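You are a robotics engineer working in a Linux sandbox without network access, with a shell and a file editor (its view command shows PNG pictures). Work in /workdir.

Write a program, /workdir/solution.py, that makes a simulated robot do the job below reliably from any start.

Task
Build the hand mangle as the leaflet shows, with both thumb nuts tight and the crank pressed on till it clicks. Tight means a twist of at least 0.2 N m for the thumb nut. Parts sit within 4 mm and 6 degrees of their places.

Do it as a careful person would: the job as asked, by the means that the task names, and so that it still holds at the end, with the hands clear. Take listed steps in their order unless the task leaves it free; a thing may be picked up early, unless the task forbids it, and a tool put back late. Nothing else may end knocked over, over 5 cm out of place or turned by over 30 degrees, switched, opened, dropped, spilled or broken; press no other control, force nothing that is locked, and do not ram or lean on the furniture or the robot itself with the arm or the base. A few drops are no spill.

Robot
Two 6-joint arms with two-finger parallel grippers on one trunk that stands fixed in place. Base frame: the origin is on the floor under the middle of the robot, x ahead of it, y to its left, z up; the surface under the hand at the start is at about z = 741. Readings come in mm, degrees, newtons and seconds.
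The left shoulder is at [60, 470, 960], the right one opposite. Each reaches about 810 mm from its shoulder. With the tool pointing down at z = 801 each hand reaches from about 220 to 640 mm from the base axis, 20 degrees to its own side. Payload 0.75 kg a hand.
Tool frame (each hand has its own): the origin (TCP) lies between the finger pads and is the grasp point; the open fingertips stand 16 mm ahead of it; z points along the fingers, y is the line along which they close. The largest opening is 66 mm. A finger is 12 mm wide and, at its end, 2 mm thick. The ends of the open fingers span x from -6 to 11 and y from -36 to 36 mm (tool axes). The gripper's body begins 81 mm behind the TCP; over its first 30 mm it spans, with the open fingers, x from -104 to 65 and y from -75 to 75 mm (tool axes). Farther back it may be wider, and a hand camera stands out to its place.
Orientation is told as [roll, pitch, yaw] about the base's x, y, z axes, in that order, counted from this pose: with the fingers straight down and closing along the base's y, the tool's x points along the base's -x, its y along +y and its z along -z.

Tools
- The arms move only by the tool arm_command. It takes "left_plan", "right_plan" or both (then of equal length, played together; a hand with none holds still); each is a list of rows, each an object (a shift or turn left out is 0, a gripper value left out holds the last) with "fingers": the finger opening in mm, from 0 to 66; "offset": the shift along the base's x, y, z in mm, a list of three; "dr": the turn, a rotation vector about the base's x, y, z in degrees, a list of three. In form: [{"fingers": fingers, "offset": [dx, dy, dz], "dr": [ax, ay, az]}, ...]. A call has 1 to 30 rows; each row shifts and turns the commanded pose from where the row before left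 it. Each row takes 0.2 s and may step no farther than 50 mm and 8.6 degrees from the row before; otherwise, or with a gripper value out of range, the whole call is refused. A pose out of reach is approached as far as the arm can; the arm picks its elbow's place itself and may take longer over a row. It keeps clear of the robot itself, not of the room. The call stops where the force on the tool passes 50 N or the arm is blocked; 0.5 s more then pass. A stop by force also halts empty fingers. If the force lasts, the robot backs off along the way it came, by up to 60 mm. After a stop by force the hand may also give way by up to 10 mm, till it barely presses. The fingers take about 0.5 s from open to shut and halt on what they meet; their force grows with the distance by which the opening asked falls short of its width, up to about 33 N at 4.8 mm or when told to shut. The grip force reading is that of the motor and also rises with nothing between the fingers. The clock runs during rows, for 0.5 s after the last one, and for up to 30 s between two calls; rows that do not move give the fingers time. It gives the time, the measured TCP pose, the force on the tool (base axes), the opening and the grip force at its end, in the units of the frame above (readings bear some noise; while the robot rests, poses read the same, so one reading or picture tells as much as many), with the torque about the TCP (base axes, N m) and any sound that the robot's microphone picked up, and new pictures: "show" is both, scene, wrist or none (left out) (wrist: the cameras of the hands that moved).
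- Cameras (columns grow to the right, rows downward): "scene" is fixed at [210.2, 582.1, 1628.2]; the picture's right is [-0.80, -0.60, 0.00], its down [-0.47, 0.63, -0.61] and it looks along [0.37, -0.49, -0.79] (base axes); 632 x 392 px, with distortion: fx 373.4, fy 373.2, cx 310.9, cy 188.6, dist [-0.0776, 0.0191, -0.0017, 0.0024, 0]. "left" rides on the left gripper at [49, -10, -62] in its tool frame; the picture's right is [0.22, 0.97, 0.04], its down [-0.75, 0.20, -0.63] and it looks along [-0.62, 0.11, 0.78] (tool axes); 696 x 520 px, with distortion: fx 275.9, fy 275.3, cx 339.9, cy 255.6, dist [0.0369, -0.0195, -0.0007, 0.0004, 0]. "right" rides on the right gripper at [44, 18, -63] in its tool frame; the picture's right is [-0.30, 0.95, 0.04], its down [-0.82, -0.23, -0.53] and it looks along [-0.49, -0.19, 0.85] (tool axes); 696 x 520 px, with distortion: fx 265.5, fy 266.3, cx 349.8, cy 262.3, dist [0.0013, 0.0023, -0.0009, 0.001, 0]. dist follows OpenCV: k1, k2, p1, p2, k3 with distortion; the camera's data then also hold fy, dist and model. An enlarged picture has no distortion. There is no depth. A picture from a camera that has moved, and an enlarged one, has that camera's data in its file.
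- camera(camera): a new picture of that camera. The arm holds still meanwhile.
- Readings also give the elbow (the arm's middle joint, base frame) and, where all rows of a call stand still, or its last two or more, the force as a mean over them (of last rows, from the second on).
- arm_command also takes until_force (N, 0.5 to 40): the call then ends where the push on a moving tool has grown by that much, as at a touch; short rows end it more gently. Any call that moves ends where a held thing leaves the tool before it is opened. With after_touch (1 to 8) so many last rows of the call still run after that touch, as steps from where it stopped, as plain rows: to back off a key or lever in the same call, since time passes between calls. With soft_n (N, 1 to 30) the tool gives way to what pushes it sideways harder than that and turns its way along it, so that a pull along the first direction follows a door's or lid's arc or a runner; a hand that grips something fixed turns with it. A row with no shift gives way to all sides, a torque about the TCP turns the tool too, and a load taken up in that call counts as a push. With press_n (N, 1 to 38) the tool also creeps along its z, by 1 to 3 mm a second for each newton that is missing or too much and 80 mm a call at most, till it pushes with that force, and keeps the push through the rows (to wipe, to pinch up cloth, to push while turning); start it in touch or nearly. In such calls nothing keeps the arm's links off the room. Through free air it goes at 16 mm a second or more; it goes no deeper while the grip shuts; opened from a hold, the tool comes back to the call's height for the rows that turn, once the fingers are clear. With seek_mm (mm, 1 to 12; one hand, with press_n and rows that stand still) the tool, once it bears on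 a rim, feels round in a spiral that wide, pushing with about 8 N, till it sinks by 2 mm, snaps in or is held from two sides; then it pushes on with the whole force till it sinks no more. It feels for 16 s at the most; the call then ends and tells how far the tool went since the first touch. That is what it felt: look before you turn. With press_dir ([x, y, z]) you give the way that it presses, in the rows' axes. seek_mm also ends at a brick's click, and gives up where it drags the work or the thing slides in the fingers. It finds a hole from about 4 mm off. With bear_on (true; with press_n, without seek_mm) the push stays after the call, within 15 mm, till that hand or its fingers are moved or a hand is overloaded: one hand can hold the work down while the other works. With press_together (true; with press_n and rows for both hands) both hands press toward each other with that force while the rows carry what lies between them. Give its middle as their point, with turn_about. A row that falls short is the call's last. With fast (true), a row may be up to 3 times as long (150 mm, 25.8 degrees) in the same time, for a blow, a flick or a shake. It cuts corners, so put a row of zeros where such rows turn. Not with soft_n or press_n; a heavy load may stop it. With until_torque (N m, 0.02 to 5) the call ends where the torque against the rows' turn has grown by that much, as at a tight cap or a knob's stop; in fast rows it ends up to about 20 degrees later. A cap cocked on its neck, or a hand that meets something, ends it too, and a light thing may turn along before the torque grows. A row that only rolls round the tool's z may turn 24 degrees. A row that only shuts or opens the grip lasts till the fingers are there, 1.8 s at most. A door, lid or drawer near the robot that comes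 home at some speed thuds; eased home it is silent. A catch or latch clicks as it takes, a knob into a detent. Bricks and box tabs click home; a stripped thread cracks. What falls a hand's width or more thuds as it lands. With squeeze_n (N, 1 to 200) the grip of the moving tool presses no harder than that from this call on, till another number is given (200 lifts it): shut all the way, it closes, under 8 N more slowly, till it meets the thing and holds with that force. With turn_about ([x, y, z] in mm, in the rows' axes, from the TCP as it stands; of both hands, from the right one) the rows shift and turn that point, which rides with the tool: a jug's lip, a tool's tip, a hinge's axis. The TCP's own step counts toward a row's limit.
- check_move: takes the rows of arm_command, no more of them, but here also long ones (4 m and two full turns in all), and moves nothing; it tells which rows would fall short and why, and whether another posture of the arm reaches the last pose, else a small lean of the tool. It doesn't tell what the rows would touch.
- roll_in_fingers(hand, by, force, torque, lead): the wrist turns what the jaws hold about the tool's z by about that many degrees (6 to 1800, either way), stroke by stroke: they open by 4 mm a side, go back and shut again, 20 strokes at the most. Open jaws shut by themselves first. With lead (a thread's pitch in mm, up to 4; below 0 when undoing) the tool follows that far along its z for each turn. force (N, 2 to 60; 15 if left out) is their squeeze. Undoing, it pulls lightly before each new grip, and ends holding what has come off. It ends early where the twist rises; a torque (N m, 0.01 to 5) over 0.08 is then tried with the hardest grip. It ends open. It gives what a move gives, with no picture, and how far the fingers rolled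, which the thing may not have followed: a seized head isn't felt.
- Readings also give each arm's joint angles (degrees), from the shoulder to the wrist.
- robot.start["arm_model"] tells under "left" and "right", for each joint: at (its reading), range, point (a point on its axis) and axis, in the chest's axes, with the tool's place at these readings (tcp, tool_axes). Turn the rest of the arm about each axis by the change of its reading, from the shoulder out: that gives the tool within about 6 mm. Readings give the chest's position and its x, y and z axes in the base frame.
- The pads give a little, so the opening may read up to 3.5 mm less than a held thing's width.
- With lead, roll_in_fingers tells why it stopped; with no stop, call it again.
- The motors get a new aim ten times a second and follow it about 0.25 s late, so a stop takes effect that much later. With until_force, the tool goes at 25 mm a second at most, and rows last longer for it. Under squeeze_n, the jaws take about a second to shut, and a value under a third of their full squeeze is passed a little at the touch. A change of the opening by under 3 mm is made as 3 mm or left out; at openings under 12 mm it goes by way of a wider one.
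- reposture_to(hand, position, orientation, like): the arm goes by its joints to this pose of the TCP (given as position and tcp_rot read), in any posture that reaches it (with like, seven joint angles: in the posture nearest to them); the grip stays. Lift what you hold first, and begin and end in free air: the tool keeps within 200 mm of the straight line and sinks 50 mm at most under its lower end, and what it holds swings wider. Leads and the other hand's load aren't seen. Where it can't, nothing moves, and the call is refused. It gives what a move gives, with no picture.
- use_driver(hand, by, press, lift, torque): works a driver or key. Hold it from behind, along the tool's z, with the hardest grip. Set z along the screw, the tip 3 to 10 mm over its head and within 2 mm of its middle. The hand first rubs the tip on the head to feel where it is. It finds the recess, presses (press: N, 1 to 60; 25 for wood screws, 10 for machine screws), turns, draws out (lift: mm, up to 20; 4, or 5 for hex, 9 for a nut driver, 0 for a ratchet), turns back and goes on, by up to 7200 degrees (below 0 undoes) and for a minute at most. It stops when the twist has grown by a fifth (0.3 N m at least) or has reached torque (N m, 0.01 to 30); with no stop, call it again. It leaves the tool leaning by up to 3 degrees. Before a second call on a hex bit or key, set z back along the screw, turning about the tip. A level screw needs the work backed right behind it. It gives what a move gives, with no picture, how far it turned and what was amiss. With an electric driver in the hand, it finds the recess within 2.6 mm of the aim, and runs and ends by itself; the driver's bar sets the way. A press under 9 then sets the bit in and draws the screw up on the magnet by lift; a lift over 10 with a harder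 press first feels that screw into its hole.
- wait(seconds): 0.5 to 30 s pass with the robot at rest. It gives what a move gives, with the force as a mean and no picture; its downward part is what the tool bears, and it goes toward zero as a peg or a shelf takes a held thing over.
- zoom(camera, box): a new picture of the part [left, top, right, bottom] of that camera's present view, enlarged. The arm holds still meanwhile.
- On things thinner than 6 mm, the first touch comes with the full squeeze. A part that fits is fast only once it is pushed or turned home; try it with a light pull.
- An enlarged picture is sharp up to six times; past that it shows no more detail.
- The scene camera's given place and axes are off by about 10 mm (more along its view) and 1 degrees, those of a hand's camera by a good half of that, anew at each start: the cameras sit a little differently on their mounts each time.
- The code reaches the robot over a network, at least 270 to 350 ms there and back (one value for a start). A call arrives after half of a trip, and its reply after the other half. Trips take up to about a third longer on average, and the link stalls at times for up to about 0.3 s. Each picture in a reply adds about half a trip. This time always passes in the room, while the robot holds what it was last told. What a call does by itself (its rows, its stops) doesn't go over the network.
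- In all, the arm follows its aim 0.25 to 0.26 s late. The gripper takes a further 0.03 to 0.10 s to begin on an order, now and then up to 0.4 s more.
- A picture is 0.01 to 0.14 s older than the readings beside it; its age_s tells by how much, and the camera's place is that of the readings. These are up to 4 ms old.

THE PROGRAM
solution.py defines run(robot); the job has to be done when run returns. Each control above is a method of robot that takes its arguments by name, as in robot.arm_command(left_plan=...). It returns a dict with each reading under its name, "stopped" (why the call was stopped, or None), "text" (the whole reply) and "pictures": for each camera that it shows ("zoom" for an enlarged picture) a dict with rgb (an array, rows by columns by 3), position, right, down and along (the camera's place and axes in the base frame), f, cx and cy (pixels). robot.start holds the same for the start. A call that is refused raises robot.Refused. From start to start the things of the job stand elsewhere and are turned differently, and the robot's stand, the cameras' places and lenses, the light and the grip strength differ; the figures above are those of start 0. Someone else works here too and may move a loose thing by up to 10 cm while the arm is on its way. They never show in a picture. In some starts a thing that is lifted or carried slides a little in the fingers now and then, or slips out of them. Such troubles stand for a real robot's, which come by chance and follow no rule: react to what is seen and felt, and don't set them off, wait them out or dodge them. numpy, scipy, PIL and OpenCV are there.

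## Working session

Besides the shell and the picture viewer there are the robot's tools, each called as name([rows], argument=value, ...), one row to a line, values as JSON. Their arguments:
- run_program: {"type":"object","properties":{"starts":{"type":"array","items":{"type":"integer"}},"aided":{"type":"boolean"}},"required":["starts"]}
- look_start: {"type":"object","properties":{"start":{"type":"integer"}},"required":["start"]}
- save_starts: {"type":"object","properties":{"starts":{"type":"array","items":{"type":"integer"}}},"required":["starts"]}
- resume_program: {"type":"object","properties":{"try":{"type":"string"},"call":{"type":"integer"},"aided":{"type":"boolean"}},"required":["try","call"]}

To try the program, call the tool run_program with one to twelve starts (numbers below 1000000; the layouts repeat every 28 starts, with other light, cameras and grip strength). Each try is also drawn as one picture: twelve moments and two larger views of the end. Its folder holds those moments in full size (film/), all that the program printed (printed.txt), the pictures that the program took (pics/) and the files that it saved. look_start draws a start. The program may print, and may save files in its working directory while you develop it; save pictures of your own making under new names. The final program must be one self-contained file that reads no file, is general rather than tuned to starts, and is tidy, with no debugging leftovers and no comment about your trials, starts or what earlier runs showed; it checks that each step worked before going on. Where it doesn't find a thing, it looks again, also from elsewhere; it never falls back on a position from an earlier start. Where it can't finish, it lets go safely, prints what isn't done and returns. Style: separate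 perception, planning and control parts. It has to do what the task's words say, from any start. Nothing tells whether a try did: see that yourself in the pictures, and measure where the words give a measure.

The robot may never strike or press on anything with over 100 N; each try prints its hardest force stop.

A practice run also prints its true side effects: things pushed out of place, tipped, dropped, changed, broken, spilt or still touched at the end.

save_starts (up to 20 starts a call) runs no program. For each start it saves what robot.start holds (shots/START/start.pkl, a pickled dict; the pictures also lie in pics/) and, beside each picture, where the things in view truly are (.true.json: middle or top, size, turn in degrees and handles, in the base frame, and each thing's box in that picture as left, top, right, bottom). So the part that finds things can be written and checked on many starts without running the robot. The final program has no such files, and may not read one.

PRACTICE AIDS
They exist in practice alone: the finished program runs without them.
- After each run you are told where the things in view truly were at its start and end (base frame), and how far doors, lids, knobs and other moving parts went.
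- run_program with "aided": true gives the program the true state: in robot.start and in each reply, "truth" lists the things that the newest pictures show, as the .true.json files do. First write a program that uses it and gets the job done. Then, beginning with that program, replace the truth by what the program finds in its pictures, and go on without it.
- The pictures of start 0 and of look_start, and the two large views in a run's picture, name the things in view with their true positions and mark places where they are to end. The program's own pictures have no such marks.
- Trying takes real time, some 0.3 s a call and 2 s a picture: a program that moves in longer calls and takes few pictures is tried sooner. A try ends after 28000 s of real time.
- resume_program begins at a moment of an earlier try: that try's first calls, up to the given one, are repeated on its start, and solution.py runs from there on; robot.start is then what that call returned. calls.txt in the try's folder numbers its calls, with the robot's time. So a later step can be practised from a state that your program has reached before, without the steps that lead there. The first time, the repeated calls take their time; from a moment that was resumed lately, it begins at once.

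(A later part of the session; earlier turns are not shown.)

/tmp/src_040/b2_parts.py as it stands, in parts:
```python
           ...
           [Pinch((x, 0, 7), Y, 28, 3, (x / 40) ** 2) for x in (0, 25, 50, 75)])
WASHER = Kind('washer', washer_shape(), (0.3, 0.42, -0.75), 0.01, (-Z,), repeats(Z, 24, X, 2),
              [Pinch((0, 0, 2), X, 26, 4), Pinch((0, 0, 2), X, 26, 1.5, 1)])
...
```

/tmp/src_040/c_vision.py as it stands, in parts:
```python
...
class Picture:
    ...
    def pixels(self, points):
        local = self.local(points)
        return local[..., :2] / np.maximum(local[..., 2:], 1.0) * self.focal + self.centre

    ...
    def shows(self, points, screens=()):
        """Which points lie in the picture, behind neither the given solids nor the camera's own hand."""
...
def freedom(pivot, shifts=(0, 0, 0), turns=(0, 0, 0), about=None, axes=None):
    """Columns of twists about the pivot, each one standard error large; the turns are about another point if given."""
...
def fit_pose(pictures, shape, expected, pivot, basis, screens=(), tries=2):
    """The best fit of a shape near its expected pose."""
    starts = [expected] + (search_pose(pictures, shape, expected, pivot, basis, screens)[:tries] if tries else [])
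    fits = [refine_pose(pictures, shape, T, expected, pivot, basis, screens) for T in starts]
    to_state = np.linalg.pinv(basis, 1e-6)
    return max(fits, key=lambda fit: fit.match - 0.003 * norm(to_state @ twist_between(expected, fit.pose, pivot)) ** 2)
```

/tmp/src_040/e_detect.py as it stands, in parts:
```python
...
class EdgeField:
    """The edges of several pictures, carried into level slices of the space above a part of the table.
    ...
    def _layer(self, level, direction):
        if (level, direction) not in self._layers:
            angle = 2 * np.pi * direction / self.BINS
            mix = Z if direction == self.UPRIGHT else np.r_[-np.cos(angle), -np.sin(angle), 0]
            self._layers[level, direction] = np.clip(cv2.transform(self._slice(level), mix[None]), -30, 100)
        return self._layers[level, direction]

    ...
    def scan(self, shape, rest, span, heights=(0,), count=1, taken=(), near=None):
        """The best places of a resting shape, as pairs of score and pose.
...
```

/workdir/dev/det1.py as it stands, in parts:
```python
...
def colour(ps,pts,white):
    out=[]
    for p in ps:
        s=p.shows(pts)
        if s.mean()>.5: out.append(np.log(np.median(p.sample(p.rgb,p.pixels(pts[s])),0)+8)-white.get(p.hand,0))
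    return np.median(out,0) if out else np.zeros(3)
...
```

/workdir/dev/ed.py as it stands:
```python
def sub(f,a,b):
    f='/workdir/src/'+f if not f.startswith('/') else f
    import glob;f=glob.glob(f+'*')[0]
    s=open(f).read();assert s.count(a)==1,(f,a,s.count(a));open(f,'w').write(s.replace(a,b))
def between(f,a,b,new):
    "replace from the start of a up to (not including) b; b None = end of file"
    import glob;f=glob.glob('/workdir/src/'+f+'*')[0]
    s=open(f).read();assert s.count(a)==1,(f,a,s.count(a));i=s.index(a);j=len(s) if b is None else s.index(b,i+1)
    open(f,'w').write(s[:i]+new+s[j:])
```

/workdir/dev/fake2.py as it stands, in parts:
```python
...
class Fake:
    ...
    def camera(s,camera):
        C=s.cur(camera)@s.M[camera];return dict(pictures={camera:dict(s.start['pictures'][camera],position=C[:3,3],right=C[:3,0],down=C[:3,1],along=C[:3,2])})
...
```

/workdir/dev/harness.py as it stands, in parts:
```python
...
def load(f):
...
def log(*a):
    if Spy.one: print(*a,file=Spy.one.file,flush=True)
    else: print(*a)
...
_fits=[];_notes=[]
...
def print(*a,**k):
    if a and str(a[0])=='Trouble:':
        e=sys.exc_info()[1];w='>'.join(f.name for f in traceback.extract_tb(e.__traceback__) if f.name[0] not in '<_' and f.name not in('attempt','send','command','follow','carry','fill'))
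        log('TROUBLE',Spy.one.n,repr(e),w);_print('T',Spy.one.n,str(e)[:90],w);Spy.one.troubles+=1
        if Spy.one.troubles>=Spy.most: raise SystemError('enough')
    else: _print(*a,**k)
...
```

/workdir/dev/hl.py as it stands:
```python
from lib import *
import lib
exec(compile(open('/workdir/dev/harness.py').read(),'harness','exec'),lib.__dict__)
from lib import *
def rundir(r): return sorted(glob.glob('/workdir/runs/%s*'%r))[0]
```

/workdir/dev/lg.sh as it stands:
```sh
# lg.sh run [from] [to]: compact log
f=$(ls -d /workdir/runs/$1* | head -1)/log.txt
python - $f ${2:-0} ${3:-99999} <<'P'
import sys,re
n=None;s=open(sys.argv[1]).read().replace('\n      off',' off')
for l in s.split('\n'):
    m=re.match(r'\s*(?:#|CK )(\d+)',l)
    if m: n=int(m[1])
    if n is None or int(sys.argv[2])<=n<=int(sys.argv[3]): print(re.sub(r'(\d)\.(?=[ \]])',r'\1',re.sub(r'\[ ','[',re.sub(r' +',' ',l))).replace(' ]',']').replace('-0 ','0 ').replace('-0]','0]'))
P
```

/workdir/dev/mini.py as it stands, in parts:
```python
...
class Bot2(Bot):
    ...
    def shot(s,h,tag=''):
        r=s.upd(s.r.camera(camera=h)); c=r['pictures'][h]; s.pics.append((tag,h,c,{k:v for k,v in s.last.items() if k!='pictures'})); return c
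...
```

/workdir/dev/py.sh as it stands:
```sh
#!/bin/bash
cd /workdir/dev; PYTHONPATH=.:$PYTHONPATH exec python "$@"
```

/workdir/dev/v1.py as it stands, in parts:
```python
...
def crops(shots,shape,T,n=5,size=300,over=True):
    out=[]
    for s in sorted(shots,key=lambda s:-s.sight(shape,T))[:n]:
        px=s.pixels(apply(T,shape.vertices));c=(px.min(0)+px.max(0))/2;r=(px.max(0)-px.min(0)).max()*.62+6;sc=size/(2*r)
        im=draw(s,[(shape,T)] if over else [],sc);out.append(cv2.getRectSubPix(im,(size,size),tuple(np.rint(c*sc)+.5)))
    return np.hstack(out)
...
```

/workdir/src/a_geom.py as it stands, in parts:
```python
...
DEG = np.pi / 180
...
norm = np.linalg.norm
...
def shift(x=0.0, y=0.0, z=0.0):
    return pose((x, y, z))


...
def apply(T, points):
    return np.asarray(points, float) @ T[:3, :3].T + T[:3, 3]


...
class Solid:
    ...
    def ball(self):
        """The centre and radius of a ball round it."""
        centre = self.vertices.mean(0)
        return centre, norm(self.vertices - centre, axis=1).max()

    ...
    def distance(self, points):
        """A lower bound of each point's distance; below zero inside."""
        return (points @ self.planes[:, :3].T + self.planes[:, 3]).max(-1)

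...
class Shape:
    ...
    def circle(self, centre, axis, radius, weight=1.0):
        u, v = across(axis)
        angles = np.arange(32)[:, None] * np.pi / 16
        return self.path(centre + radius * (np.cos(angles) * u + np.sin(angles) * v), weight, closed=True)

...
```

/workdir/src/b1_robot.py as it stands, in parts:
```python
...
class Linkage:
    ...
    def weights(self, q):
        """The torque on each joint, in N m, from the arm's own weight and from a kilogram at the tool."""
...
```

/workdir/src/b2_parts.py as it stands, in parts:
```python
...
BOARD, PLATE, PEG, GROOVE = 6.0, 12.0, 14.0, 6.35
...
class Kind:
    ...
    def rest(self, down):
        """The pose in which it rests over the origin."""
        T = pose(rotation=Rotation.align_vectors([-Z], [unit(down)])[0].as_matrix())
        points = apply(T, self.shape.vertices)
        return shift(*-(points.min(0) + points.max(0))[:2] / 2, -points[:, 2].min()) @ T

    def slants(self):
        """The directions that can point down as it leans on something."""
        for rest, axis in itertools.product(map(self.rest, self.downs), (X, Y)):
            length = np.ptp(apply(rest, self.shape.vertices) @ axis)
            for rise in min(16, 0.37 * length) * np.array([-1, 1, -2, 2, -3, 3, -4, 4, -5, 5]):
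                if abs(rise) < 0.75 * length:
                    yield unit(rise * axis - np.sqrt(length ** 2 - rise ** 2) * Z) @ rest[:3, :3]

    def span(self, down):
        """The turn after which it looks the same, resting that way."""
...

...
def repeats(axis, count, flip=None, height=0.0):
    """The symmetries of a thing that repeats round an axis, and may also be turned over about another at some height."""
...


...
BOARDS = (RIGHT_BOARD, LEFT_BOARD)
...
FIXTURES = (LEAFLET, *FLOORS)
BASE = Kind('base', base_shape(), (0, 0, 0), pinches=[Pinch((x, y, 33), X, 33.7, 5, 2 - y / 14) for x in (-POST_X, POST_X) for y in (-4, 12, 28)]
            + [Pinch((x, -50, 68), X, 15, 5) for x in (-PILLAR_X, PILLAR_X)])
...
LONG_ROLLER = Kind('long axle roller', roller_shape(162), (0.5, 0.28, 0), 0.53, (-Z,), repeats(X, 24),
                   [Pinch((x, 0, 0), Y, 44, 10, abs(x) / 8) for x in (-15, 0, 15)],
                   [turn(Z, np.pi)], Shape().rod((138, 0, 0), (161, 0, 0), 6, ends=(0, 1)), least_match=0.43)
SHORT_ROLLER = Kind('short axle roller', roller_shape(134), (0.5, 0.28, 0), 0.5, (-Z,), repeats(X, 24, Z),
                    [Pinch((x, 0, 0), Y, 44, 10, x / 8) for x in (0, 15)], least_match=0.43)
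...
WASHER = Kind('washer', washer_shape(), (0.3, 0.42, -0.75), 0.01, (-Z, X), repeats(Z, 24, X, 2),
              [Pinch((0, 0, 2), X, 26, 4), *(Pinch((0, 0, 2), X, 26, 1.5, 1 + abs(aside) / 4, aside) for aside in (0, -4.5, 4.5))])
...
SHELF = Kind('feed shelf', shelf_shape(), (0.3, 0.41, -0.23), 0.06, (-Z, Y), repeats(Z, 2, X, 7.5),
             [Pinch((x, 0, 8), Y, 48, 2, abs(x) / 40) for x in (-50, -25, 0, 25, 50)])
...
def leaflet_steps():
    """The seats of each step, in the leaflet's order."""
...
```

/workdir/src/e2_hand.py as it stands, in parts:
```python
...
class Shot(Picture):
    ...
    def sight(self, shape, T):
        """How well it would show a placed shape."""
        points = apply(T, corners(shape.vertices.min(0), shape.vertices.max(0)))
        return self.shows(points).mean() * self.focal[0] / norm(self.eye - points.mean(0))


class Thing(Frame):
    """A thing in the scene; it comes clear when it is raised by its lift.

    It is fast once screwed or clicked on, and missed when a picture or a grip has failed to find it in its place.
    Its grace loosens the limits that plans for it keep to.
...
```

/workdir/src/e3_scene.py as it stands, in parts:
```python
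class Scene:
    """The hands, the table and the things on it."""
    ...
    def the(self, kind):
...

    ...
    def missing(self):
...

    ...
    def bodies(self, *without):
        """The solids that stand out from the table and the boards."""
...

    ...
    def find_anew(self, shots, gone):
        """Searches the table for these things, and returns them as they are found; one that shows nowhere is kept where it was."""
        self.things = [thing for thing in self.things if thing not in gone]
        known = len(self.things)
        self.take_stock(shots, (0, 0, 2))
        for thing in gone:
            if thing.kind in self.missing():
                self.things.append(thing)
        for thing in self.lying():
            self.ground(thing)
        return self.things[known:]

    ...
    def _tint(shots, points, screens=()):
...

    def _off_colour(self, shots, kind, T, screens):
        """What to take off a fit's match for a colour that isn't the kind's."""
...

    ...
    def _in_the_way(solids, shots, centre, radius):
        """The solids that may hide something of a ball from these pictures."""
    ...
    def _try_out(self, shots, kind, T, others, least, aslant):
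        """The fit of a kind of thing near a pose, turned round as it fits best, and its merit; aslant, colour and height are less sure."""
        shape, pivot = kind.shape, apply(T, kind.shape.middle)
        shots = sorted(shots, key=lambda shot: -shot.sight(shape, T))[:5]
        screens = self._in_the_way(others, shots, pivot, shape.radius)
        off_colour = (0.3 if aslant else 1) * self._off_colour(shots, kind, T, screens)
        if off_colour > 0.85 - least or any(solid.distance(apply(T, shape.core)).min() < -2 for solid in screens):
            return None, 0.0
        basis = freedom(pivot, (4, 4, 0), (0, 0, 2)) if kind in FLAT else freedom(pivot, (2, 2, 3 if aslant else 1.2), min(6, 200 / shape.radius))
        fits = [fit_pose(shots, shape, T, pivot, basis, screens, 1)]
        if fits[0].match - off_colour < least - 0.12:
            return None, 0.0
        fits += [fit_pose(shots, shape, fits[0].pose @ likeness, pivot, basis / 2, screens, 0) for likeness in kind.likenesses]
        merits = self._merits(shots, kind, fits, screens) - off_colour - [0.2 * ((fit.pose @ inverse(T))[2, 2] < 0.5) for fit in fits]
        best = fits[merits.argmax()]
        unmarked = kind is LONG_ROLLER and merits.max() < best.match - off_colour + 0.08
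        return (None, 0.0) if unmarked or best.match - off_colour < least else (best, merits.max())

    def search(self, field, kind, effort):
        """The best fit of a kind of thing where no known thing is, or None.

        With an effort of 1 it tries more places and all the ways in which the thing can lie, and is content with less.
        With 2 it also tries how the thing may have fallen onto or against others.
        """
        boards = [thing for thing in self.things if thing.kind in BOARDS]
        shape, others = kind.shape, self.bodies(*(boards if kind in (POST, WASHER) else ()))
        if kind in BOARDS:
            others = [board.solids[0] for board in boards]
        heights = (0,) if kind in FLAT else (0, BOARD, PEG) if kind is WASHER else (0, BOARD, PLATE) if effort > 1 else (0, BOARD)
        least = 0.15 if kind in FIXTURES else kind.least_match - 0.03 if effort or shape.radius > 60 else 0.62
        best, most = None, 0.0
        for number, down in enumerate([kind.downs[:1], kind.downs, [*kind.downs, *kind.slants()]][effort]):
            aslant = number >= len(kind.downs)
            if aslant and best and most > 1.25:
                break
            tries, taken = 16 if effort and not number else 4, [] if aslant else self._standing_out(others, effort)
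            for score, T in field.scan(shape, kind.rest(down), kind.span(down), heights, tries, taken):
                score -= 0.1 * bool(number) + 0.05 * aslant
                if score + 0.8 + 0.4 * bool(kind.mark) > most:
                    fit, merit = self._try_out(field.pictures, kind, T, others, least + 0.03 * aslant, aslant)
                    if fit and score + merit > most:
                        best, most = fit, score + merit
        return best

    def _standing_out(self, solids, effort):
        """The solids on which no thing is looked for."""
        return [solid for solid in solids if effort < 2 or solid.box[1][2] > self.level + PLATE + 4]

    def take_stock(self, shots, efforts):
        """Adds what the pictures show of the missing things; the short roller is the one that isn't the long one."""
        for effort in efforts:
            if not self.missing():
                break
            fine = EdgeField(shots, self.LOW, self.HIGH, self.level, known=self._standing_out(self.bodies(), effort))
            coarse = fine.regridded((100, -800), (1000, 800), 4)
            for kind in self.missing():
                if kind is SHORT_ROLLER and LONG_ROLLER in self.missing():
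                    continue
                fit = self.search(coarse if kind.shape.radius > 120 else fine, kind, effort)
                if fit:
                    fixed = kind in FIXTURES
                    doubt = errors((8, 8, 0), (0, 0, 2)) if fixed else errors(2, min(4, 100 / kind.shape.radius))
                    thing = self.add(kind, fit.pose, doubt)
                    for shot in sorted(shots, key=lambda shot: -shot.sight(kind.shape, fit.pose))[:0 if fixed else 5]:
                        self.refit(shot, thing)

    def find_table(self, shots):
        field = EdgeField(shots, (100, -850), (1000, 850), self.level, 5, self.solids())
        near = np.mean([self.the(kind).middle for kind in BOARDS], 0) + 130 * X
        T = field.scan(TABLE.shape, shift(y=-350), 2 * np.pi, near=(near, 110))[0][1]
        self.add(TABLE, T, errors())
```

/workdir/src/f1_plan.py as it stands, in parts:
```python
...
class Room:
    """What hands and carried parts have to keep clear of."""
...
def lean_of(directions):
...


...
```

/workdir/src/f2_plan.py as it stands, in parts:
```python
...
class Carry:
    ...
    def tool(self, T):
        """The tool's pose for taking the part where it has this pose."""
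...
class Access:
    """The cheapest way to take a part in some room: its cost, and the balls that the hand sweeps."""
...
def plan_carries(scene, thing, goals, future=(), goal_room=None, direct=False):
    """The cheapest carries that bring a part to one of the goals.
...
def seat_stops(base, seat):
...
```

```bash
cd /workdir/dev; grep -c "0.01, (-Z,), repeats" ../src/b2_parts.py; sed -i 's/0.01, (-Z,), repeats(Z, 24, X, 2)/0.01, (-Z, X), repeats(Z, 24, X, 2)/' ../src/b2_parts.py; cat > /tmp/t1.py <<'EOF'
from hl import *
for n in ('0847','0858','0898','1095','1101','1142'):
    S,shots,gone=load(rundir('062_start125')+'/survey_%s.pkl'%n)
    t0=time.time();new=S.find_anew(shots,gone);print(n,'%.0fs'%(time.time()-t0),len(shots),[t in gone for t in new])
    for t in new:
        if t in gone: continue
        seat=leaflet_steps()[9][0]
        print('   ',Access(S,t,Room(S,t)).cost,[(c.hand.name,c.pinch.depth,c.pinch.aside,int(lean_of(c.tool(c.source.pose)[:3,2])/DEG),int(lean_of((c.goal@c.grip)[:3,2])/DEG),c.goal[:3,2]) for c in plan_carries(S,t,seat_stops(S.the(BASE).pose,seat))])
EOF
./py.sh /tmp/t1.py | sed 's/array//g' | cut -c1-300
```

```text
1
SURVEY gone [('washer', ([ 367.9, -267. ,  760.7]))] new [('washer', ([535.9,  19.8, 756.1]), 88)] missing []
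0847 2s 16 [False]
    inf []
SURVEY gone [('washer', ([ 367.9, -267. ,  760.7]))] new [('washer', ([535.9,  19.8, 756.1]), 88)] missing []
0858 4s 20 [False]
    inf []
SURVEY gone [] new [] missing []
0898 8s 16 [True]
SURVEY gone [('washer', ([ 345. , -330.6,  755.2]))] new [('washer', ([538.5,  39.7, 756.1]), 88)] missing []
1095 3s 16 [False]
    inf []
SURVEY gone [('washer', ([ 345. , -330.4,  755.6]))] new [('washer', ([538.5,  39.7, 756.1]), 88)] missing []
1101 3s 19 [False]
    inf []
SURVEY gone [('washer', ([ 345. , -330.4,  755.8]))] new [('washer', ([525.5, -27.1, 756.5]), 87)] missing []
1142 6s 16 [False]
    inf []
```

```bash
cd /workdir/dev; cat ../src/e_detect.py | sed -n 5,108p; cat > /tmp/t1.py <<'EOF'
from hl import *
lib.log=lambda *a:None
for n in ('0847','0858','1095','1101','1148'):
    S,shots,gone=load(rundir('062_start125')+'/survey_%s.pkl'%n)
    S.things=[t for t in S.things if t not in gone];k=WASHER
    boards=[t for t in S.things if t.kind in BOARDS];others=S.bodies(*boards)
    f=EdgeField(shots,S.LOW,S.HIGH,S.level,known=S._standing_out(S.bodies(),2))
    print(n)
    for i,(score,T) in enumerate(f.scan(k.shape,k.rest(X),k.span(X),(0,BOARD,PEG),60,S._standing_out(others,2))):
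        m=apply(T,k.shape.middle);true=norm(m[:2]-(357,-297))<14
        if true or i<4:
            sh=sorted(shots,key=lambda s:-s.sight(k.shape,T))[:5];scr=S._in_the_way(others,sh,m,k.shape.radius)
            fit=fit_pose(sh,k.shape,T,m,freedom(m,(2,2,1.2),6),scr,1)
            print('  ',i,'TRUE' if true else '',m,'score %.2f match %.2f/%d off %.2f'%(score,fit.match,fit.count,S._off_colour(sh,k,T,scr)),S._tint(sh,apply(T,k.shape.core),scr))
EOF
./py.sh /tmp/t1.py | sed 's/array//g' | cut -c1-300
```

```text
class EdgeField:
    """The edges of several pictures, carried into level slices of the space above a part of the table.

    An edge that really lies in a slice falls on the same cells from every picture, while all others smear out.
    """

    LEVEL = 4.0
    BINS = 12
    UPRIGHT = -1

    def __init__(self, pictures, low, high, table, cell=2.5, known=(), images=None):
        self.low, self.table, self.cell = np.asarray(low, float), table, cell
        self.size = np.ceil(np.subtract(high, low) / cell).astype(int)
        self.pictures = pictures
        self.images = images or [self._directions(picture, picture.mask([*STAND, *known])) for picture in pictures]
        self._slices, self._layers = {}, {}

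    def regridded(self, low, high, cell):
        return EdgeField(self.pictures, low, high, self.table, cell, images=self.images)

    def _directions(self, picture, mask):
        """For each pixel: its edge as a level one (two channels) and as an upright one, times its worth, and its worth."""
        strength, direction = picture.edges()
        x, y = np.meshgrid(*((np.arange(n, dtype=np.float32) - float(c)) / float(f)
                             for n, c, f in zip(picture.size, picture.centre, picture.focal)))
        R = picture.camera[:3, :3].astype(np.float32)
        cos, sin = np.cos(direction), np.sin(direction)
        nx, ny, nz = cv2.split(cv2.transform(cv2.merge([cos, sin, -cos * x - sin * y]), R))
        length = np.sqrt(1 + x ** 2 + y ** 2)
        steep = np.clip(-(R[2, 0] * x + R[2, 1] * y + R[2, 2]) / length, 0, 0.999)
        sharpness = float(picture.focal[0] / (picture.eye[2] - self.table)) * steep * length
        worth = np.minimum(1.3 * sharpness, 1) ** 2 * steep * mask
        level = nx ** 2 + ny ** 2 + 1e-9
        channels = [(nx ** 2 - ny ** 2) / level, 2 * nx * ny / level, 1 - 2 * nz ** 2 / (level + nz ** 2) / (1 - steep ** 2)]
        blur = max(0.7, 0.5 * self.cell * float(np.median(sharpness[::8, ::8])))
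        gain = np.hypot(1, blur / 1.3)
        image = cv2.merge([channel * strength * worth * float(gain) for channel in channels] + [worth])
        return (4000 * cv2.GaussianBlur(image, (0, 0), blur)).astype(np.int16)

    def _slice(self, level):
        if level not in self._slices:
            total = np.zeros((self.size[1], self.size[0], 4), np.float32)
            for picture, image in zip(self.pictures, self.images):
                corner = np.r_[self.low, self.table + level * self.LEVEL] - picture.eye
                homography = picture.lens @ picture.camera[:3, :3].T @ np.c_[self.cell * X, self.cell * Y, corner]
                total += cv2.warpPerspective(image, homography, tuple(self.size), flags=cv2.INTER_LINEAR | cv2.WARP_INVERSE_MAP)
            mean = total[..., :3] / (total[..., 3:] + 0.05 * total[..., 3].max() + 1e-6)
            self._slices[level] = np.rint(200 * mean).astype(np.int16)
        return self._slices[level]

    def _layer(self, level, direction):
        if (level, direction) not in self._layers:
            angle = 2 * np.pi * direction / self.BINS
            mix = Z if direction == self.UPRIGHT else np.r_[-np.cos(angle), -np.sin(angle), 0]
            self._layers[level, direction] = np.clip(cv2.transform(self._slice(level), mix[None]), -30, 100)
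        return self._layers[level, direction]

    @staticmethod
    def _template(shape, rest, most):
        """Points and directions of a resting shape's edges, the denser the more often they are seen from above."""
        rows = shape.edges(apply(inverse(rest), (0, 0, 1e4)))
        points, along = apply(rest, rows[:, :3]), rows[:, 3:6] @ rest[:3, :3].T
        solids = shape.placed(rest)
        eyes = [(250 * np.cos(angle), 250 * np.sin(angle), 500) for angle in (np.arange(8) + 0.5) * np.pi / 4]
        seen = np.mean([~np.any([solid.hides(points, eye, -0.25) for solid in solids], 0) for eye in eyes], 0)
        density = np.cumsum(seen ** 2 * rows[:, 6])
        keep = np.searchsorted(density, (np.arange(most) + 0.5) / most * density[-1])
        return points[keep], along[keep]

    def scan(self, shape, rest, span, heights=(0,), count=1, taken=(), near=None):
        """The best places of a resting shape, as pairs of score and pose.

        It is turned within the span, lies in no taken solid, and within near (a centre and a radius) if that is given.
        """
        points, along = self._template(shape, rest, int(np.clip(2.5 * shape.radius, 60, 160)))
        reach = norm(points[:, :2], axis=1).max()
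        yaws = np.linspace(0, span, int(span * reach / (1.3 * self.cell)) + 1, endpoint=False)
        choices = list(itertools.product(heights, yaws))
        columns, rows = self.size
        best, chosen = np.zeros((rows, columns), np.int16), np.zeros((rows, columns), np.int16)
        for number, (height, yaw) in enumerate(choices):
            cells = np.rint(apply(upright(0, 0, height, yaw), points) / (self.cell, self.cell, self.LEVEL)).astype(int)
            bins = np.rint((np.arctan2(along[:, 1], along[:, 0]) + yaw) * self.BINS / np.pi).astype(int) % self.BINS
            bins[np.abs(along[:, 2]) > 0.7] = self.UPRIGHT
            score = np.zeros_like(best)
            for (i, j, level), direction in zip(cells.tolist(), bins.tolist()):
                if abs(i) < columns and abs(j) < rows:
                    score[max(-j, 0):rows - max(j, 0), max(-i, 0):columns - max(i, 0)] += \
                        self._layer(level, direction)[max(j, 0):rows + min(j, 0), max(i, 0):columns + min(i, 0)]
            np.copyto(chosen, number, where=score > best)
            np.maximum(best, score, out=best)
        for solid in taken:
            cv2.fillConvexPoly(best, cv2.convexHull(np.rint((solid.vertices[:, :2] - self.low) / self.cell).astype(np.int32)), 0)
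        if near:
            best[norm(self.low + self.cell * np.indices(self.size).T - near[0][:2], axis=2) > near[1]] = 0
        self._layers.clear()
        self._slices = {level: edges for level, edges in self._slices.items() if level < 16}
        places = []
        for _ in range(count):
            _, score, _, cell = cv2.minMaxLoc(best)
            height, yaw = choices[chosen[cell[::-1]]]
            places.append((score / (100 * len(points)), upright(*(self.low + self.cell * np.array(cell)), self.table + height, yaw) @ rest))
            cv2.circle(best, cell, int(min(0.7 * shape.radius, 24) / self.cell), -1, -1)
        return places
0847
   0  [535.  20. 756.] score 0.91 match 0.89/9 off 0.00 [nan nan nan]
   1  [537.5  45.  756. ] score 0.91 match 0.52/9 off 0.41 [0.7 0.4 0.4]
   2  [542.5  80.  756. ] score 0.91 match 0.55/11 off 0.00 [nan nan nan]
   3  [532.5   2.5 756. ] score 0.91 match 0.89/4 off 0.00 [nan nan nan]
0858
   0  [535.  20. 756.] score 0.89 match 0.89/9 off 0.00 [nan nan nan]
   1  [537.5  45.  756. ] score 0.89 match 0.51/9 off 0.41 [0.7 0.4 0.4]
   2  [542.5  80.  756. ] score 0.89 match 0.52/12 off 0.00 [nan nan nan]
   3  [532.5   0.  756. ] score 0.89 match 0.87/3 off 0.00 [nan nan nan]
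1095
   0  [537.5  40.  756. ] score 0.92 match 0.51/2 off 0.00 [nan nan nan]
   1  [532.5   5.  756. ] score 0.91 match 0.00/0 off 0.00 [nan nan nan]
   2  [540.   57.5 756. ] score 0.91 match 0.08/2 off 0.00 [nan nan nan]
   3  [542.5  82.5 756. ] score 0.91 match 0.25/2 off 0.00 [nan nan nan]
1101
   0  [537.5  40.  756. ] score 0.92 match 0.51/2 off 0.00 [nan nan nan]
   1  [532.5   5.  756. ] score 0.91 match 0.00/0 off 0.00 [nan nan nan]
   2  [540.   57.5 756. ] score 0.91 match 0.08/2 off 0.00 [nan nan nan]
   3  [542.5  82.5 756. ] score 0.91 match 0.26/2 off 0.00 [nan nan nan]
1148
   0  [527.5 -25.  756. ] score 0.91 match 0.71/47 off 0.38 [0.4 0.1 0.1]
   1  [530. -10. 762.] score 0.90 match 0.49/53 off 0.35 [0.4 0.1 0.1]
   2  [532.5   2.5 756. ] score 0.90 match 0.61/44 off 0.36 [ 0.3 -0.  -0.1]
   3  [400.  20. 756.] score 0.90 match 0.47/140 off 0.39 [ 0.1 -0.2 -0.2]
```

```bash
cd /workdir/dev; cat > /tmp/t1.py <<'EOF'
from hl import *
lib.log=lambda *a:None
ims=[];crops=[]
for n in ('0858','1101'):
    S,shots,gone=load(rundir('062_start125')+'/survey_%s.pkl'%n)
    S.things=[t for t in S.things if t not in gone];k=WASHER
    f=EdgeField(shots,S.LOW,S.HIGH,S.level,known=S._standing_out(S.bodies(),2))
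    total=0;m=np.array([357,-297,S.level+19])
    for p,im in zip(f.pictures,f.images):
        r,g,b=cv2.split(np.log(np.float32(p.rgb)+8)-np.float32(p.hand.paint))
        d=((g-k.colour[0])/.6)**2+((r-g-k.colour[1])/.2)**2+((b-g-k.colour[2])/.2)**2
        w=np.float32(im[...,3]);corner=np.r_[f.low,S.level+14]-p.eye
        H=p.lens@p.camera[:3,:3].T@np.c_[f.cell*X,f.cell*Y,corner]
        total=total+cv2.warpPerspective(cv2.merge([np.exp(-d/2)*w,w]),H,tuple(f.size),flags=cv2.INTER_LINEAR|cv2.WARP_INVERSE_MAP)
    M=cv2.GaussianBlur(total[...,0]/(total[...,1]+.05*total[...,1].max()),(0,0),2)
    ims.append(np.uint8(255*M/M.max()).T)
    for i in range(4):
        _,v,_,c=cv2.minMaxLoc(M);print(n,'%.2f'%v,f.low+f.cell*np.array(c));cv2.circle(M,c,10,0,-1)
    row=[]
    for s in sorted(shots,key=lambda s:-s.sight(k.shape,shift(*m)))[:6]:
        u=s.pixels(m[None])[0];row.append(cv2.resize(cv2.getRectSubPix(np.uint8(s.rgb),(68,68),tuple(map(float,u))),(181,181))[...,::-1])
    crops.append(np.hstack(row))
A=cv2.cvtColor(np.hstack(ims),cv2.COLOR_GRAY2BGR);B=np.vstack(crops);cv2.imwrite('/workdir/m.png',np.vstack([A[:,:1086],B]))
EOF
./py.sh /tmp/t1.py | cut -c1-300
```

```text
0858 0.35 [647.5 560. ]
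0858 0.33 [692.5 570. ]
0858 0.32 [675. 550.]
0858 0.30 [610.  572.5]
1101 0.37 [647.5 560. ]
1101 0.36 [692.5 570. ]
1101 0.34 [607.5 572.5]
1101 0.33 [675. 550.]
```

View /workdir/m.png

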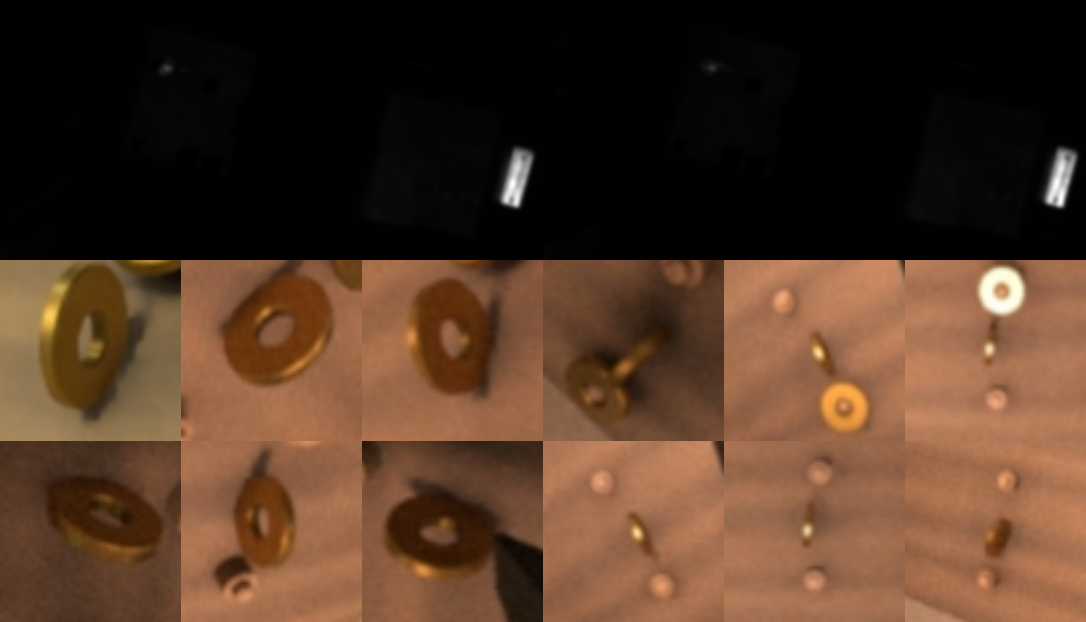

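```bash
cd /workdir/dev; grep -E "^(PUT|PICK) shelf" ../runs/062_start125/log.txt | cut -c1-160; grep -n "^TABLE" -B1 -A4 ../src/b2_parts.py; cat > /tmp/t1.py <<'EOF'
from hl import *
S,shots,gone=load(rundir('062_start125')+'/survey_1101.pkl')
print(S.the(SHELF).middle)
m=np.array([640,570,S.level])
cv2.imwrite('/workdir/m.png',np.hstack([np.uint8(s.rgb)[...,::-1] for s in sorted(shots,key=lambda s:-s.sight(SHELF.shape,shift(*m)))[:2]])[::2,::2])
EOF
./py.sh /tmp/t1.py
```

```text
PICK shelf left pinch (0, 0, 8) skew [0. 0.] lean 7/7 from [409.1 112.5 743.1] to [622.  574.  743.6] table t139
PUT shelf left pinch (0, 0, 8) skew [0. 0.] lean 7/7 from [413.4 113.2 776.5] to [636.  574.  743.6] table t157
242-
243:TABLE = Kind('table', table_shape())
244-LEAFLET = Kind('leaflet', leaflet_shape())
245-LEFT_BOARD = Kind('left board', left_board_shape(), symmetries=repeats(Z, 2))
246-RIGHT_BOARD = Kind('right board', right_board_shape())
247-BOARDS = (RIGHT_BOARD, LEFT_BOARD)
[635.2 572.  750.5]
```

View /workdir/m.png

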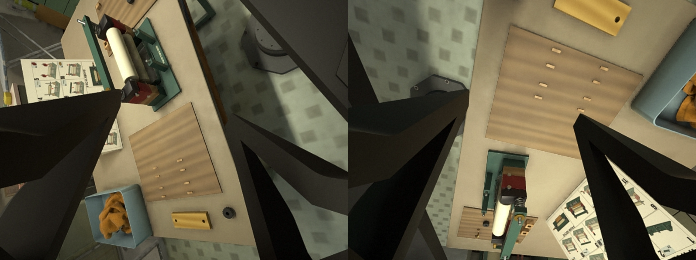

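```bash
cd /workdir/dev; cat > /tmp/e1.py <<'EOF'
from ed import *
sub('b2','0.01, (-Z, X), repeats(Z, 24, X, 2)','0.01, (-Z,), repeats(Z, 24, X, 2)')
between('e_detect','    def _slice(','    def _layer(','''    def _mean(self, images, height):
        """The mean of weighted images in the slice at some height; their last channel is the weight."""
        total = np.zeros((*self.size[::-1], images[0].shape[2]), np.float32)
        for picture, image in zip(self.pictures, images):
            corner = np.r_[self.low, self.table + height] - picture.eye
            homography = picture.lens @ picture.camera[:3, :3].T @ np.c_[self.cell * X, self.cell * Y, corner]
            total += cv2.warpPerspective(image, homography, tuple(self.size), flags=cv2.INTER_LINEAR | cv2.WARP_INVERSE_MAP)
        return total[..., :-1] / (total[..., -1:] + 0.05 * total[..., -1].max() + 1e-6)

    def agreement(self, marks, height):
        """For each cell of a slice, how far the pictures agree in marking it, as a share of the most."""
        mean = self._mean([np.float32(np.dstack([mark * image[..., 3], image[..., 3]])) for mark, image in zip(marks, self.images)], height)
        mean = cv2.GaussianBlur(mean, (0, 0), 5 / self.cell)
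        return mean / (mean.max() + 1e-6)

    def around(self, centre, radius):
        return norm(self.low + self.cell * np.indices(self.size).T - centre[:2], axis=2) < radius

    def _slice(self, level):
        if level not in self._slices:
            self._slices[level] = np.rint(200 * self._mean(self.images, level * self.LEVEL)).astype(np.int16)
        return self._slices[level]

''')
sub('e_detect','taken=(), near=None):','taken=(), weights=1):')
sub('e_detect','''It is turned within the span, lies in no taken solid, and within near (a centre and a radius) if that is given.''','''It is turned within the span and lies in no taken solid; the cells may have weights.''')
sub('e_detect','''        if near:
            best[norm(self.low + self.cell * np.indices(self.size).T - near[0][:2], axis=2) > near[1]] = 0
''','''        best = np.ascontiguousarray(best * weights, np.int16)
''')
sub('e3','near=(near, 110))','weights=field.around(near, 110))')
sub('e2','''        return self.shows(points).mean() * self.focal[0] / norm(self.eye - points.mean(0))
''','''        return self.shows(points).mean() * self.focal[0] / norm(self.eye - points.mean(0))

    def coloured(self, colour):
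        """For each pixel, how nearly it has a kind's colour, up to 1."""
        red, green, blue = np.moveaxis(np.log(self.rgb + 8.0) - self.hand.paint, 2, 0)
        return np.exp(-0.5 * norm((np.dstack([green, red - green, blue - green]) - colour) / (0.6, 0.2, 0.2), axis=2) ** 2)
''')
sub('e3','''onto or against others.
        """''','''onto or against others.
        With 3 it goes by colour, and tries the thing on every side.
        """''')
sub('e3','''        for number, down in enumerate([kind.downs[:1], kind.downs, [*kind.downs, *kind.slants()]][effort]):
            aslant = number >= len(kind.downs)
''','''        weights = field.agreement((shot.coloured(kind.colour) for shot in field.pictures), 16) if effort == 3 else 1
        for number, down in enumerate([kind.downs[:1], kind.downs, [*kind.downs, *kind.slants()], (-Z, Z, X, -X, Y, -Y)][effort]):
            aslant = effort == 2 and number >= len(kind.downs)
''')
sub('e3','heights, tries, taken):','heights, tries, taken, weights):')
sub('e3','if effort < 2 or solid.box','if effort != 2 or solid.box')
sub('e3','''                if kind is SHORT_ROLLER and LONG_ROLLER in self.missing():''','''                if (kind is SHORT_ROLLER and LONG_ROLLER in self.missing()) or (kind in FIXTURES and effort == 3):''')
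sub('e3','self.take_stock(shots, (0, 0, 2))','self.take_stock(shots, (0, 0, 2, 3))')
sub('e3','''        if fits[0].match - off_colour < least - 0.12:''','''        if fits[0].count < 30 or fits[0].match - off_colour < least - 0.12:''')
EOF
./py.sh /tmp/e1.py; cat > /tmp/t1.py <<'EOF'
from hl import *
old=Scene._try_out
def f(S,shots,k,T,o,l,a):
    del lib._fits[:];r=old(S,shots,k,T,o,l,a);m=apply(T,k.shape.middle)
    if norm(m[:2]-(357,-297))<14 and abs(T[2,2])<.1: print('      try',m,T[:2,2],[(round(f.match,2),f.count) for f in lib._fits],'%.2f'%r[1])
    return r
Scene._try_out=f
for n in ('0847','0858','0898','1095','1101','1148'):
    S,shots,gone=load(rundir('062_start125')+'/survey_%s.pkl'%n)
    t0=time.time();new=S.find_anew(shots,gone);print(n,'%.0fs'%(time.time()-t0),len(shots),[t in gone for t in new])
    for t in new:
        if t in gone: continue
        seat=leaflet_steps()[9][0]
        print('   ',Access(S,t,Room(S,t)).cost,[(c.hand.name,c.pinch.depth,c.pinch.aside,int(lean_of(c.tool(c.source.pose)[:3,2])/DEG),int(lean_of((c.goal@c.grip)[:3,2])/DEG),c.goal[:3,2]) for c in plan_carries(S,t,seat_stops(S.the(BASE).pose,seat))])
EOF
./py.sh /tmp/t1.py | sed 's/array//g;s/np.float64//g' | uniq | cut -c1-200
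```

```text
      try [ 362.5 -300.   762. ] [-1.   0.2] [((0.58), 145)] 0.58
      try [ 360.  -307.5  756. ] [-0.9  0.5] [((0.51), 144)] 0.00
      try [ 360.  -292.5  762. ] [-0.9  0.5] [((0.44), 143)] 0.00
      try [ 362.5 -300.   762. ] [ 1.  -0.2] [((0.59), 142)] 0.52
      try [ 360.  -307.5  756. ] [ 0.9 -0.5] [((0.49), 151)] 0.00
      try [ 360.  -292.5  762. ] [ 0.9 -0.5] [((0.43), 139)] 0.00
      try [ 352.5 -302.5  756. ] [ 1.  -0.2] [((0.52), 133)] 0.00
      try [ 362.5 -300.   756. ] [-0.9  0.4] [((0.51), 144)] 0.00
      try [ 355.  -302.5  762. ] [-1.  -0.1] [((0.5), 145)] 0.00
      try [ 360.  -292.5  762. ] [-0.8  0.6] [((0.45), 141)] 0.00
      try [ 360. -310.  756.] [-0.8  0.6] [((0.49), 145)] 0.00
      try [ 362.5 -300.   762. ] [ 0.9 -0.4] [((0.58), 149)] 0.58
      try [ 355.  -302.5  762. ] [1.  0.1] [((0.51), 139)] 0.00
      try [ 360.  -292.5  762. ] [ 0.8 -0.6] [((0.45), 141)] 0.00
      try [ 360. -310.  756.] [ 0.8 -0.6] [((0.49), 139)] 0.00
SURVEY gone [('washer', ([ 368. , -267. ,  760.7]))] new [('washer', ([ 359.2, -300.9,  761.6]), 89)] missing []
0847 10s 16 [False]
    3.5880534225960283 [('right', 1.5, 4.5, 20, 75, ([ 0.,  0., -1.]))]
      try [ 360.  -302.5  756. ] [-0.9  0.5] [((0.53), 357)] 0.00
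      try [ 357.5 -295.   762. ] [-1.   0.2] [((0.61), 352)] 0.00
      try [ 352.5 -305.   762. ] [-1.   0.2] [((0.62), 349)] 0.49
      try [ 360.  -302.5  756. ] [ 0.9 -0.5] [((0.53), 356)] 0.00
      try [ 357.5 -295.   762. ] [ 1.  -0.2] [((0.61), 350)] 0.00
      try [ 352.5 -305.   762. ] [ 1.  -0.2] [((0.62), 351)] 0.00
      try [ 360.  -302.5  756. ] [-0.8  0.6] [((0.48), 351)] 0.00
      try [ 357.5 -295.   762. ] [-0.8  0.6] [((0.58), 356)] 0.00
      try [ 367.5 -300.   756. ] [-1.  -0.1] [((0.36), 328)] 0.00
      try [ 360.  -302.5  756. ] [ 0.8 -0.6] [((0.48), 347)] 0.00
      try [ 357.5 -295.   762. ] [ 0.8 -0.6] [((0.57), 355)] 0.00
      try [ 367.5 -300.   756. ] [1.  0.1] [((0.35), 328)] 0.00
SURVEY gone [('washer', ([ 367.9, -267. ,  760.7]))] new [('washer', ([ 358.5, -301.1,  761.3]), 89)] missing []
0858 13s 20 [False]
    3.942168570535742 [('right', 1.5, 4.5, 21, 75, ([ 0.,  0., -1.]))]
      try [ 357.5 -300.   762. ] [-1.   0.2] [((0.64), 141)] 0.48
      try [ 360.  -307.5  756. ] [-0.9  0.5] [((0.53), 134)] 0.00
      try [ 365.  -297.5  770. ] [-1.   0.2] [((0.49), 144)] 0.00
      try [ 355.  -292.5  770. ] [-0.6  0.8] [((0.38), 139)] 0.00
      try [ 355. -300.  756.] [ 1.  -0.2] [((0.54), 136)] 0.00
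      try [ 362.5 -302.5  770. ] [ 1.  -0.2] [((0.55), 141)] 0.00
      try [ 352.5 -307.5  762. ] [ 1.  -0.2] [((0.52), 133)] 0.00
      try [ 360. -310.  762.] [ 0.9 -0.5] [((0.52), 143)] 0.00
      try [ 360.  -302.5  762. ] [-0.9  0.4] [((0.63), 133)] 0.50
      try [ 352.5 -300.   756. ] [-0.9  0.4] [((0.53), 138)] 0.00
      try [ 355. -310.  762.] [-1.  -0.1] [((0.47), 148)] 0.00
      try [ 362.5 -295.   762. ] [-0.9  0.4] [((0.6), 144)] 0.00
      try [ 360. -300.  762.] [ 0.9 -0.4] [((0.64), 136)] 0.00
      try [ 352.5 -302.5  756. ] [ 1.  -0.1] [((0.51), 141)] 0.00
      try [ 357.5 -292.5  762. ] [ 0.7 -0.7] [((0.5), 131)] 0.00
      try [ 355. -310.  762.] [1.  0.1] [((0.47), 142)] 0.00
SURVEY gone [('washer', ([ 367.9, -267. ,  760.7]))] new [('washer', ([ 359.4, -301.3,  762. ]), 87)] missing []
0898 9s 16 [False]
    3.2002531498841877 [('right', 1.5, 4.5, 19, 75, ([ 0.,  0., -1.]))]
      try [ 362.5 -300.   762. ] [-1.   0.2] [((0.64), 142)] 0.59
      try [ 360.  -292.5  762. ] [-0.9  0.5] [((0.6), 140)] 0.51
      try [ 355.  -302.5  762. ] [1.  0.2] [((0.5), 147)] 0.00
      try [ 360. -310.  756.] [-0.9  0.5] [((0.54), 142)] 0.00
      try [ 362.5 -300.   762. ] [ 1.  -0.2] [((0.64), 142)] 0.52
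      try [ 355. -305.  756.] [-1.  0.] [((0.54), 142)] 0.00
      try [ 360.  -292.5  762. ] [ 0.9 -0.5] [((0.61), 144)] 0.52
      try [ 360. -300.  756.] [-0.9  0.4] [((0.59), 146)] 0.50
      try [ 357.5 -307.5  762. ] [-1.  -0.1] [((0.44), 157)] 0.00
      try [ 357.5 -292.5  762. ] [-0.8  0.6] [((0.54), 144)] 0.00
      try [ 362.5 -300.   762. ] [ 0.9 -0.4] [((0.64), 139)] 0.57
      try [ 355.  -302.5  756. ] [1.  0.1] [((0.53), 144)] 0.00
      try [ 360.  -292.5  762. ] [ 0.8 -0.6] [((0.54), 141)] 0.47
      try [ 360. -310.  756.] [ 0.8 -0.6] [((0.48), 143)] 0.00
SURVEY gone [('washer', ([ 345. , -330.5,  755.2]))] new [('washer', ([ 359.9, -301.4,  761.3]), 86)] missing []
1095 10s 16 [False]
    3.707768916236551 [('right', 1.5, 4.5, 11, 75, ([-0., -0.,  1.]))]
      try [ 357.5 -300.   756. ] [-1.   0.2] [((0.65), 270)] 0.53
      try [ 365.  -297.5  756. ] [-1.   0.2] [((0.46), 267)] 0.00
      try [ 355.  -307.5  762. ] [1. 0.] [((0.54), 269)] 0.00
      try [ 360. -300.  756.] [ 1.  -0.2] [((0.66), 268)] 0.51
      try [ 352.5 -302.5  756. ] [-1.  0.] [((0.38), 267)] 0.00
      try [ 362.5 -307.5  756. ] [ 0.9 -0.5] [((0.4), 273)] 0.00
      try [ 357.5 -292.5  762. ] [ 0.7 -0.7] [((0.46), 272)] 0.00
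      try [ 360. -300.  756.] [-0.9  0.4] [((0.67), 269)] 0.57
      try [ 357.5 -307.5  762. ] [-1.  -0.1] [((0.44), 267)] 0.00
      try [ 360.  -302.5  756. ] [ 0.9 -0.4] [((0.66), 271)] 0.48
      try [ 357.5 -295.   756. ] [ 0.8 -0.6] [((0.39), 265)] 0.00
SURVEY gone [('washer', ([ 345. , -330.5,  755.6]))] new [('washer', ([ 359.2, -301.1,  761. ]), 87)] missing []
1101 11s 19 [False]
    4.011459287748003 [('right', 1.5, 4.5, 12, 75, ([-0., -0.,  1.]))]
      try [ 360.  -302.5  756. ] [-1.   0.2] [((0.48), 300)] 0.00
      try [ 352.5 -305.   756. ] [1.  0.2] [((0.34), 287)] 0.00
      try [ 357.5 -295.   762. ] [-0.7  0.7] [((0.51), 317)] 0.48
      try [ 360.  -302.5  756. ] [ 1.  -0.2] [((0.47), 300)] 0.00
      try [ 352.5 -305.   756. ] [-1.  -0.2] [((0.35), 286)] 0.00
      try [ 357.5 -295.   762. ] [ 0.9 -0.5] [((0.64), 308)] 0.00
      try [ 360.  -302.5  756. ] [-0.9  0.4] [((0.6), 308)] 0.00
      try [ 352.5 -305.   756. ] [-0.9 -0.4] [((0.27), 283)] 0.00
      try [ 357.5 -295.   756. ] [-0.8  0.6] [((0.4), 306)] 0.00
      try [ 360.  -302.5  756. ] [ 0.9 -0.4] [((0.58), 302)] 0.00
      try [ 357.5 -295.   756. ] [ 0.8 -0.6] [((0.34), 314)] 0.00
      try [ 352.5 -305.   756. ] [0.9 0.4] [((0.27), 284)] 0.00
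SURVEY gone [('washer', ([ 344.9, -330.4,  755.9]))] new [('washer', ([ 359.2, -300.9,  761.1]), 88)] missing []
1148 10s 19 [False]
    3.255075462744494 [('right', 1.5, 4.5, 20, 75, ([ 0.,  0., -1.]))]
```

```bash
cd /workdir/dev; cat > /tmp/e1.py <<'EOF'
from ed import *
sub('e3','''        if off_colour > 0.85 - least or any(solid.distance(apply(T, shape.core)).min() < -2 for solid in screens):
''','''        taken = any(solid.distance(apply(T, shape.core)).min() < -2 or norm(solid.ball[0] - pivot) < 8 for solid in screens)
        if taken or off_colour > 0.85 - least:
''')
EOF
./py.sh /tmp/e1.py; bash lg.sh 062_start114 820 985 | grep -E "arrived|miss|PUT|PICK|heard|TROU" | cut -c1-135 | uniq
```

```text
 arrived False h 12.0 [12 1.7 0.5 -0.7 -0.9 0.1]
 arrived False h 10.7 [10.7 -1 -0.4 -0.1 -0.5 0.2]
 arrived False h 10.1 [10 -0.9 0.3 -0.6 -0.2 -0.1]
 arrived False h 10.0 [10 -1 0.8 -0.3 -0.4 -0.2]
 arrived False h 9.8 [9.8 -1.5 1.1 -0.4 -0.5 0]
 arrived False h 7.9 [7.9 2.7 -2.2 -0.7 -1.4 0.4]
 arrived False h 9.8 [9.7 -0.4 1 -0.3 -0.7 -0.7]
 arrived False h 9.0 [9 -1.2 -1.3 -0.9 -0.9 -0.5]
 arrived False h 9.5 [9.5 1 -0.1 -0.5 -0.8 -0.7]
 arrived False h 8.8 [8.8 -1.4 -0.9 -0.6 -0.9 -0.4]
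 miss 0.3 h 4.3 0.1,-0.0,0.2
 arrived False h 7.9 [7.8 5.1 -1.9 -1 -2.7 1.2]
 arrived False h 10.2 [10.2 -0.4 -0.5 -1.5 -1 -2]
 arrived False h 9.6 [9.6 0.2 0.2 -2 -1.7 -1]
 arrived False h 9.8 [9.8 -1.5 -1 -1.3 -1.8 -0.8]
 arrived False h 8.8 [8.8 -0.6 -3.7 -1 -0.6 -0.2]
 miss 1.3 h 3.2 1.2,0.1,-0.7
 arrived False h 8.8 [8.8 4 -1.7 -0.6 -1.9 0.8]
 arrived False h 10.7 [10.6 -2.2 -0.1 -0.6 -0.3 -1.5]
 arrived False h 10.1 [10 -0.3 0 -0.4 -0.6 -0.6]
 arrived False h 10.0 [10 -0.5 -0.4 -0.6 -0.5 -0.4]
 arrived False h 9.9 [9.9 -0.6 -0.9 -0.5 -0.6 -0.7]
TROUBLE 871 Trouble("the crank doesn't click on") put>press_on
PUT crank right pinch (18, 0, -28) skew [0 0] lean 42/43 from [393 -178.3 818.6] to [400.2 -148.4 818.2] seat t1742
 miss 0.5 h 3.5 0.4,-0.1,-0.1
 arrived False h 8.4 [8.4 5.3 -1.2 -0.5 -2.2 0.8]
 arrived False h 10.0 [10 -1.1 -0.8 -0.3 -0.7 -1.2]
 arrived False h 9.7 [9.7 -1.6 -1.3 -0.7 -0.9 -0.6]
 arrived False h 9.5 [9.6 -0.2 -1.1 -0.4 -0.8 -0.5]
 arrived False h 9.2 [9.2 -0.4 0.3 -0.1 -1.1 -0.3]
 miss 0.7 h 4.5 -0.1,0.1,-0.7
 arrived False h 8.6 [8.6 4.3 -1.2 -1 -2 0.6]
 arrived False h 10.3 [10.3 -0.1 0 -0.7 -0.2 -1.2]
 arrived False h 9.5 [9.5 -1.8 -1 -0.8 -0.7 -0.6]
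 arrived False h 9.4 [9.4 1.7 0.2 -0.8 -0.8 -0.2]
 arrived False h 8.9 [9 -0.5 -3.4 -1.1 -1.3 -0.3]
 miss 1.2 h 3.8 0.3,0.0,1.0
 arrived False h 8.5 [8.5 4.3 -1.8 -1.4 -2 0.7]
 arrived False h 10.1 [10.1 -0.6 0.1 -0.9 -0.5 -1.2]
 arrived False h 9.7 [9.7 -1.7 -0.7 -0.5 -0.8 -0.6]
 arrived False h 9.6 [9.6 -1 -1.3 -0.8 -1 -0.4]
 arrived False h 9.5 [9.5 -0.7 -2.8 -0.6 -0.9 -0.5]
TROUBLE 931 Trouble("the crank doesn't click on") put>press_on
PICK crank right pinch (18, 0, -28) skew [0 0] lean 4/30 from [280 -570.5 752.1] to [400.2 -148.6 818.4] seat t1940
PUT crank right pinch (18, 0, -28) skew [0 0] lean 5/29 from [279.5 -570.2 787.2] to [400.2 -148.6 818.4] seat t1954
```

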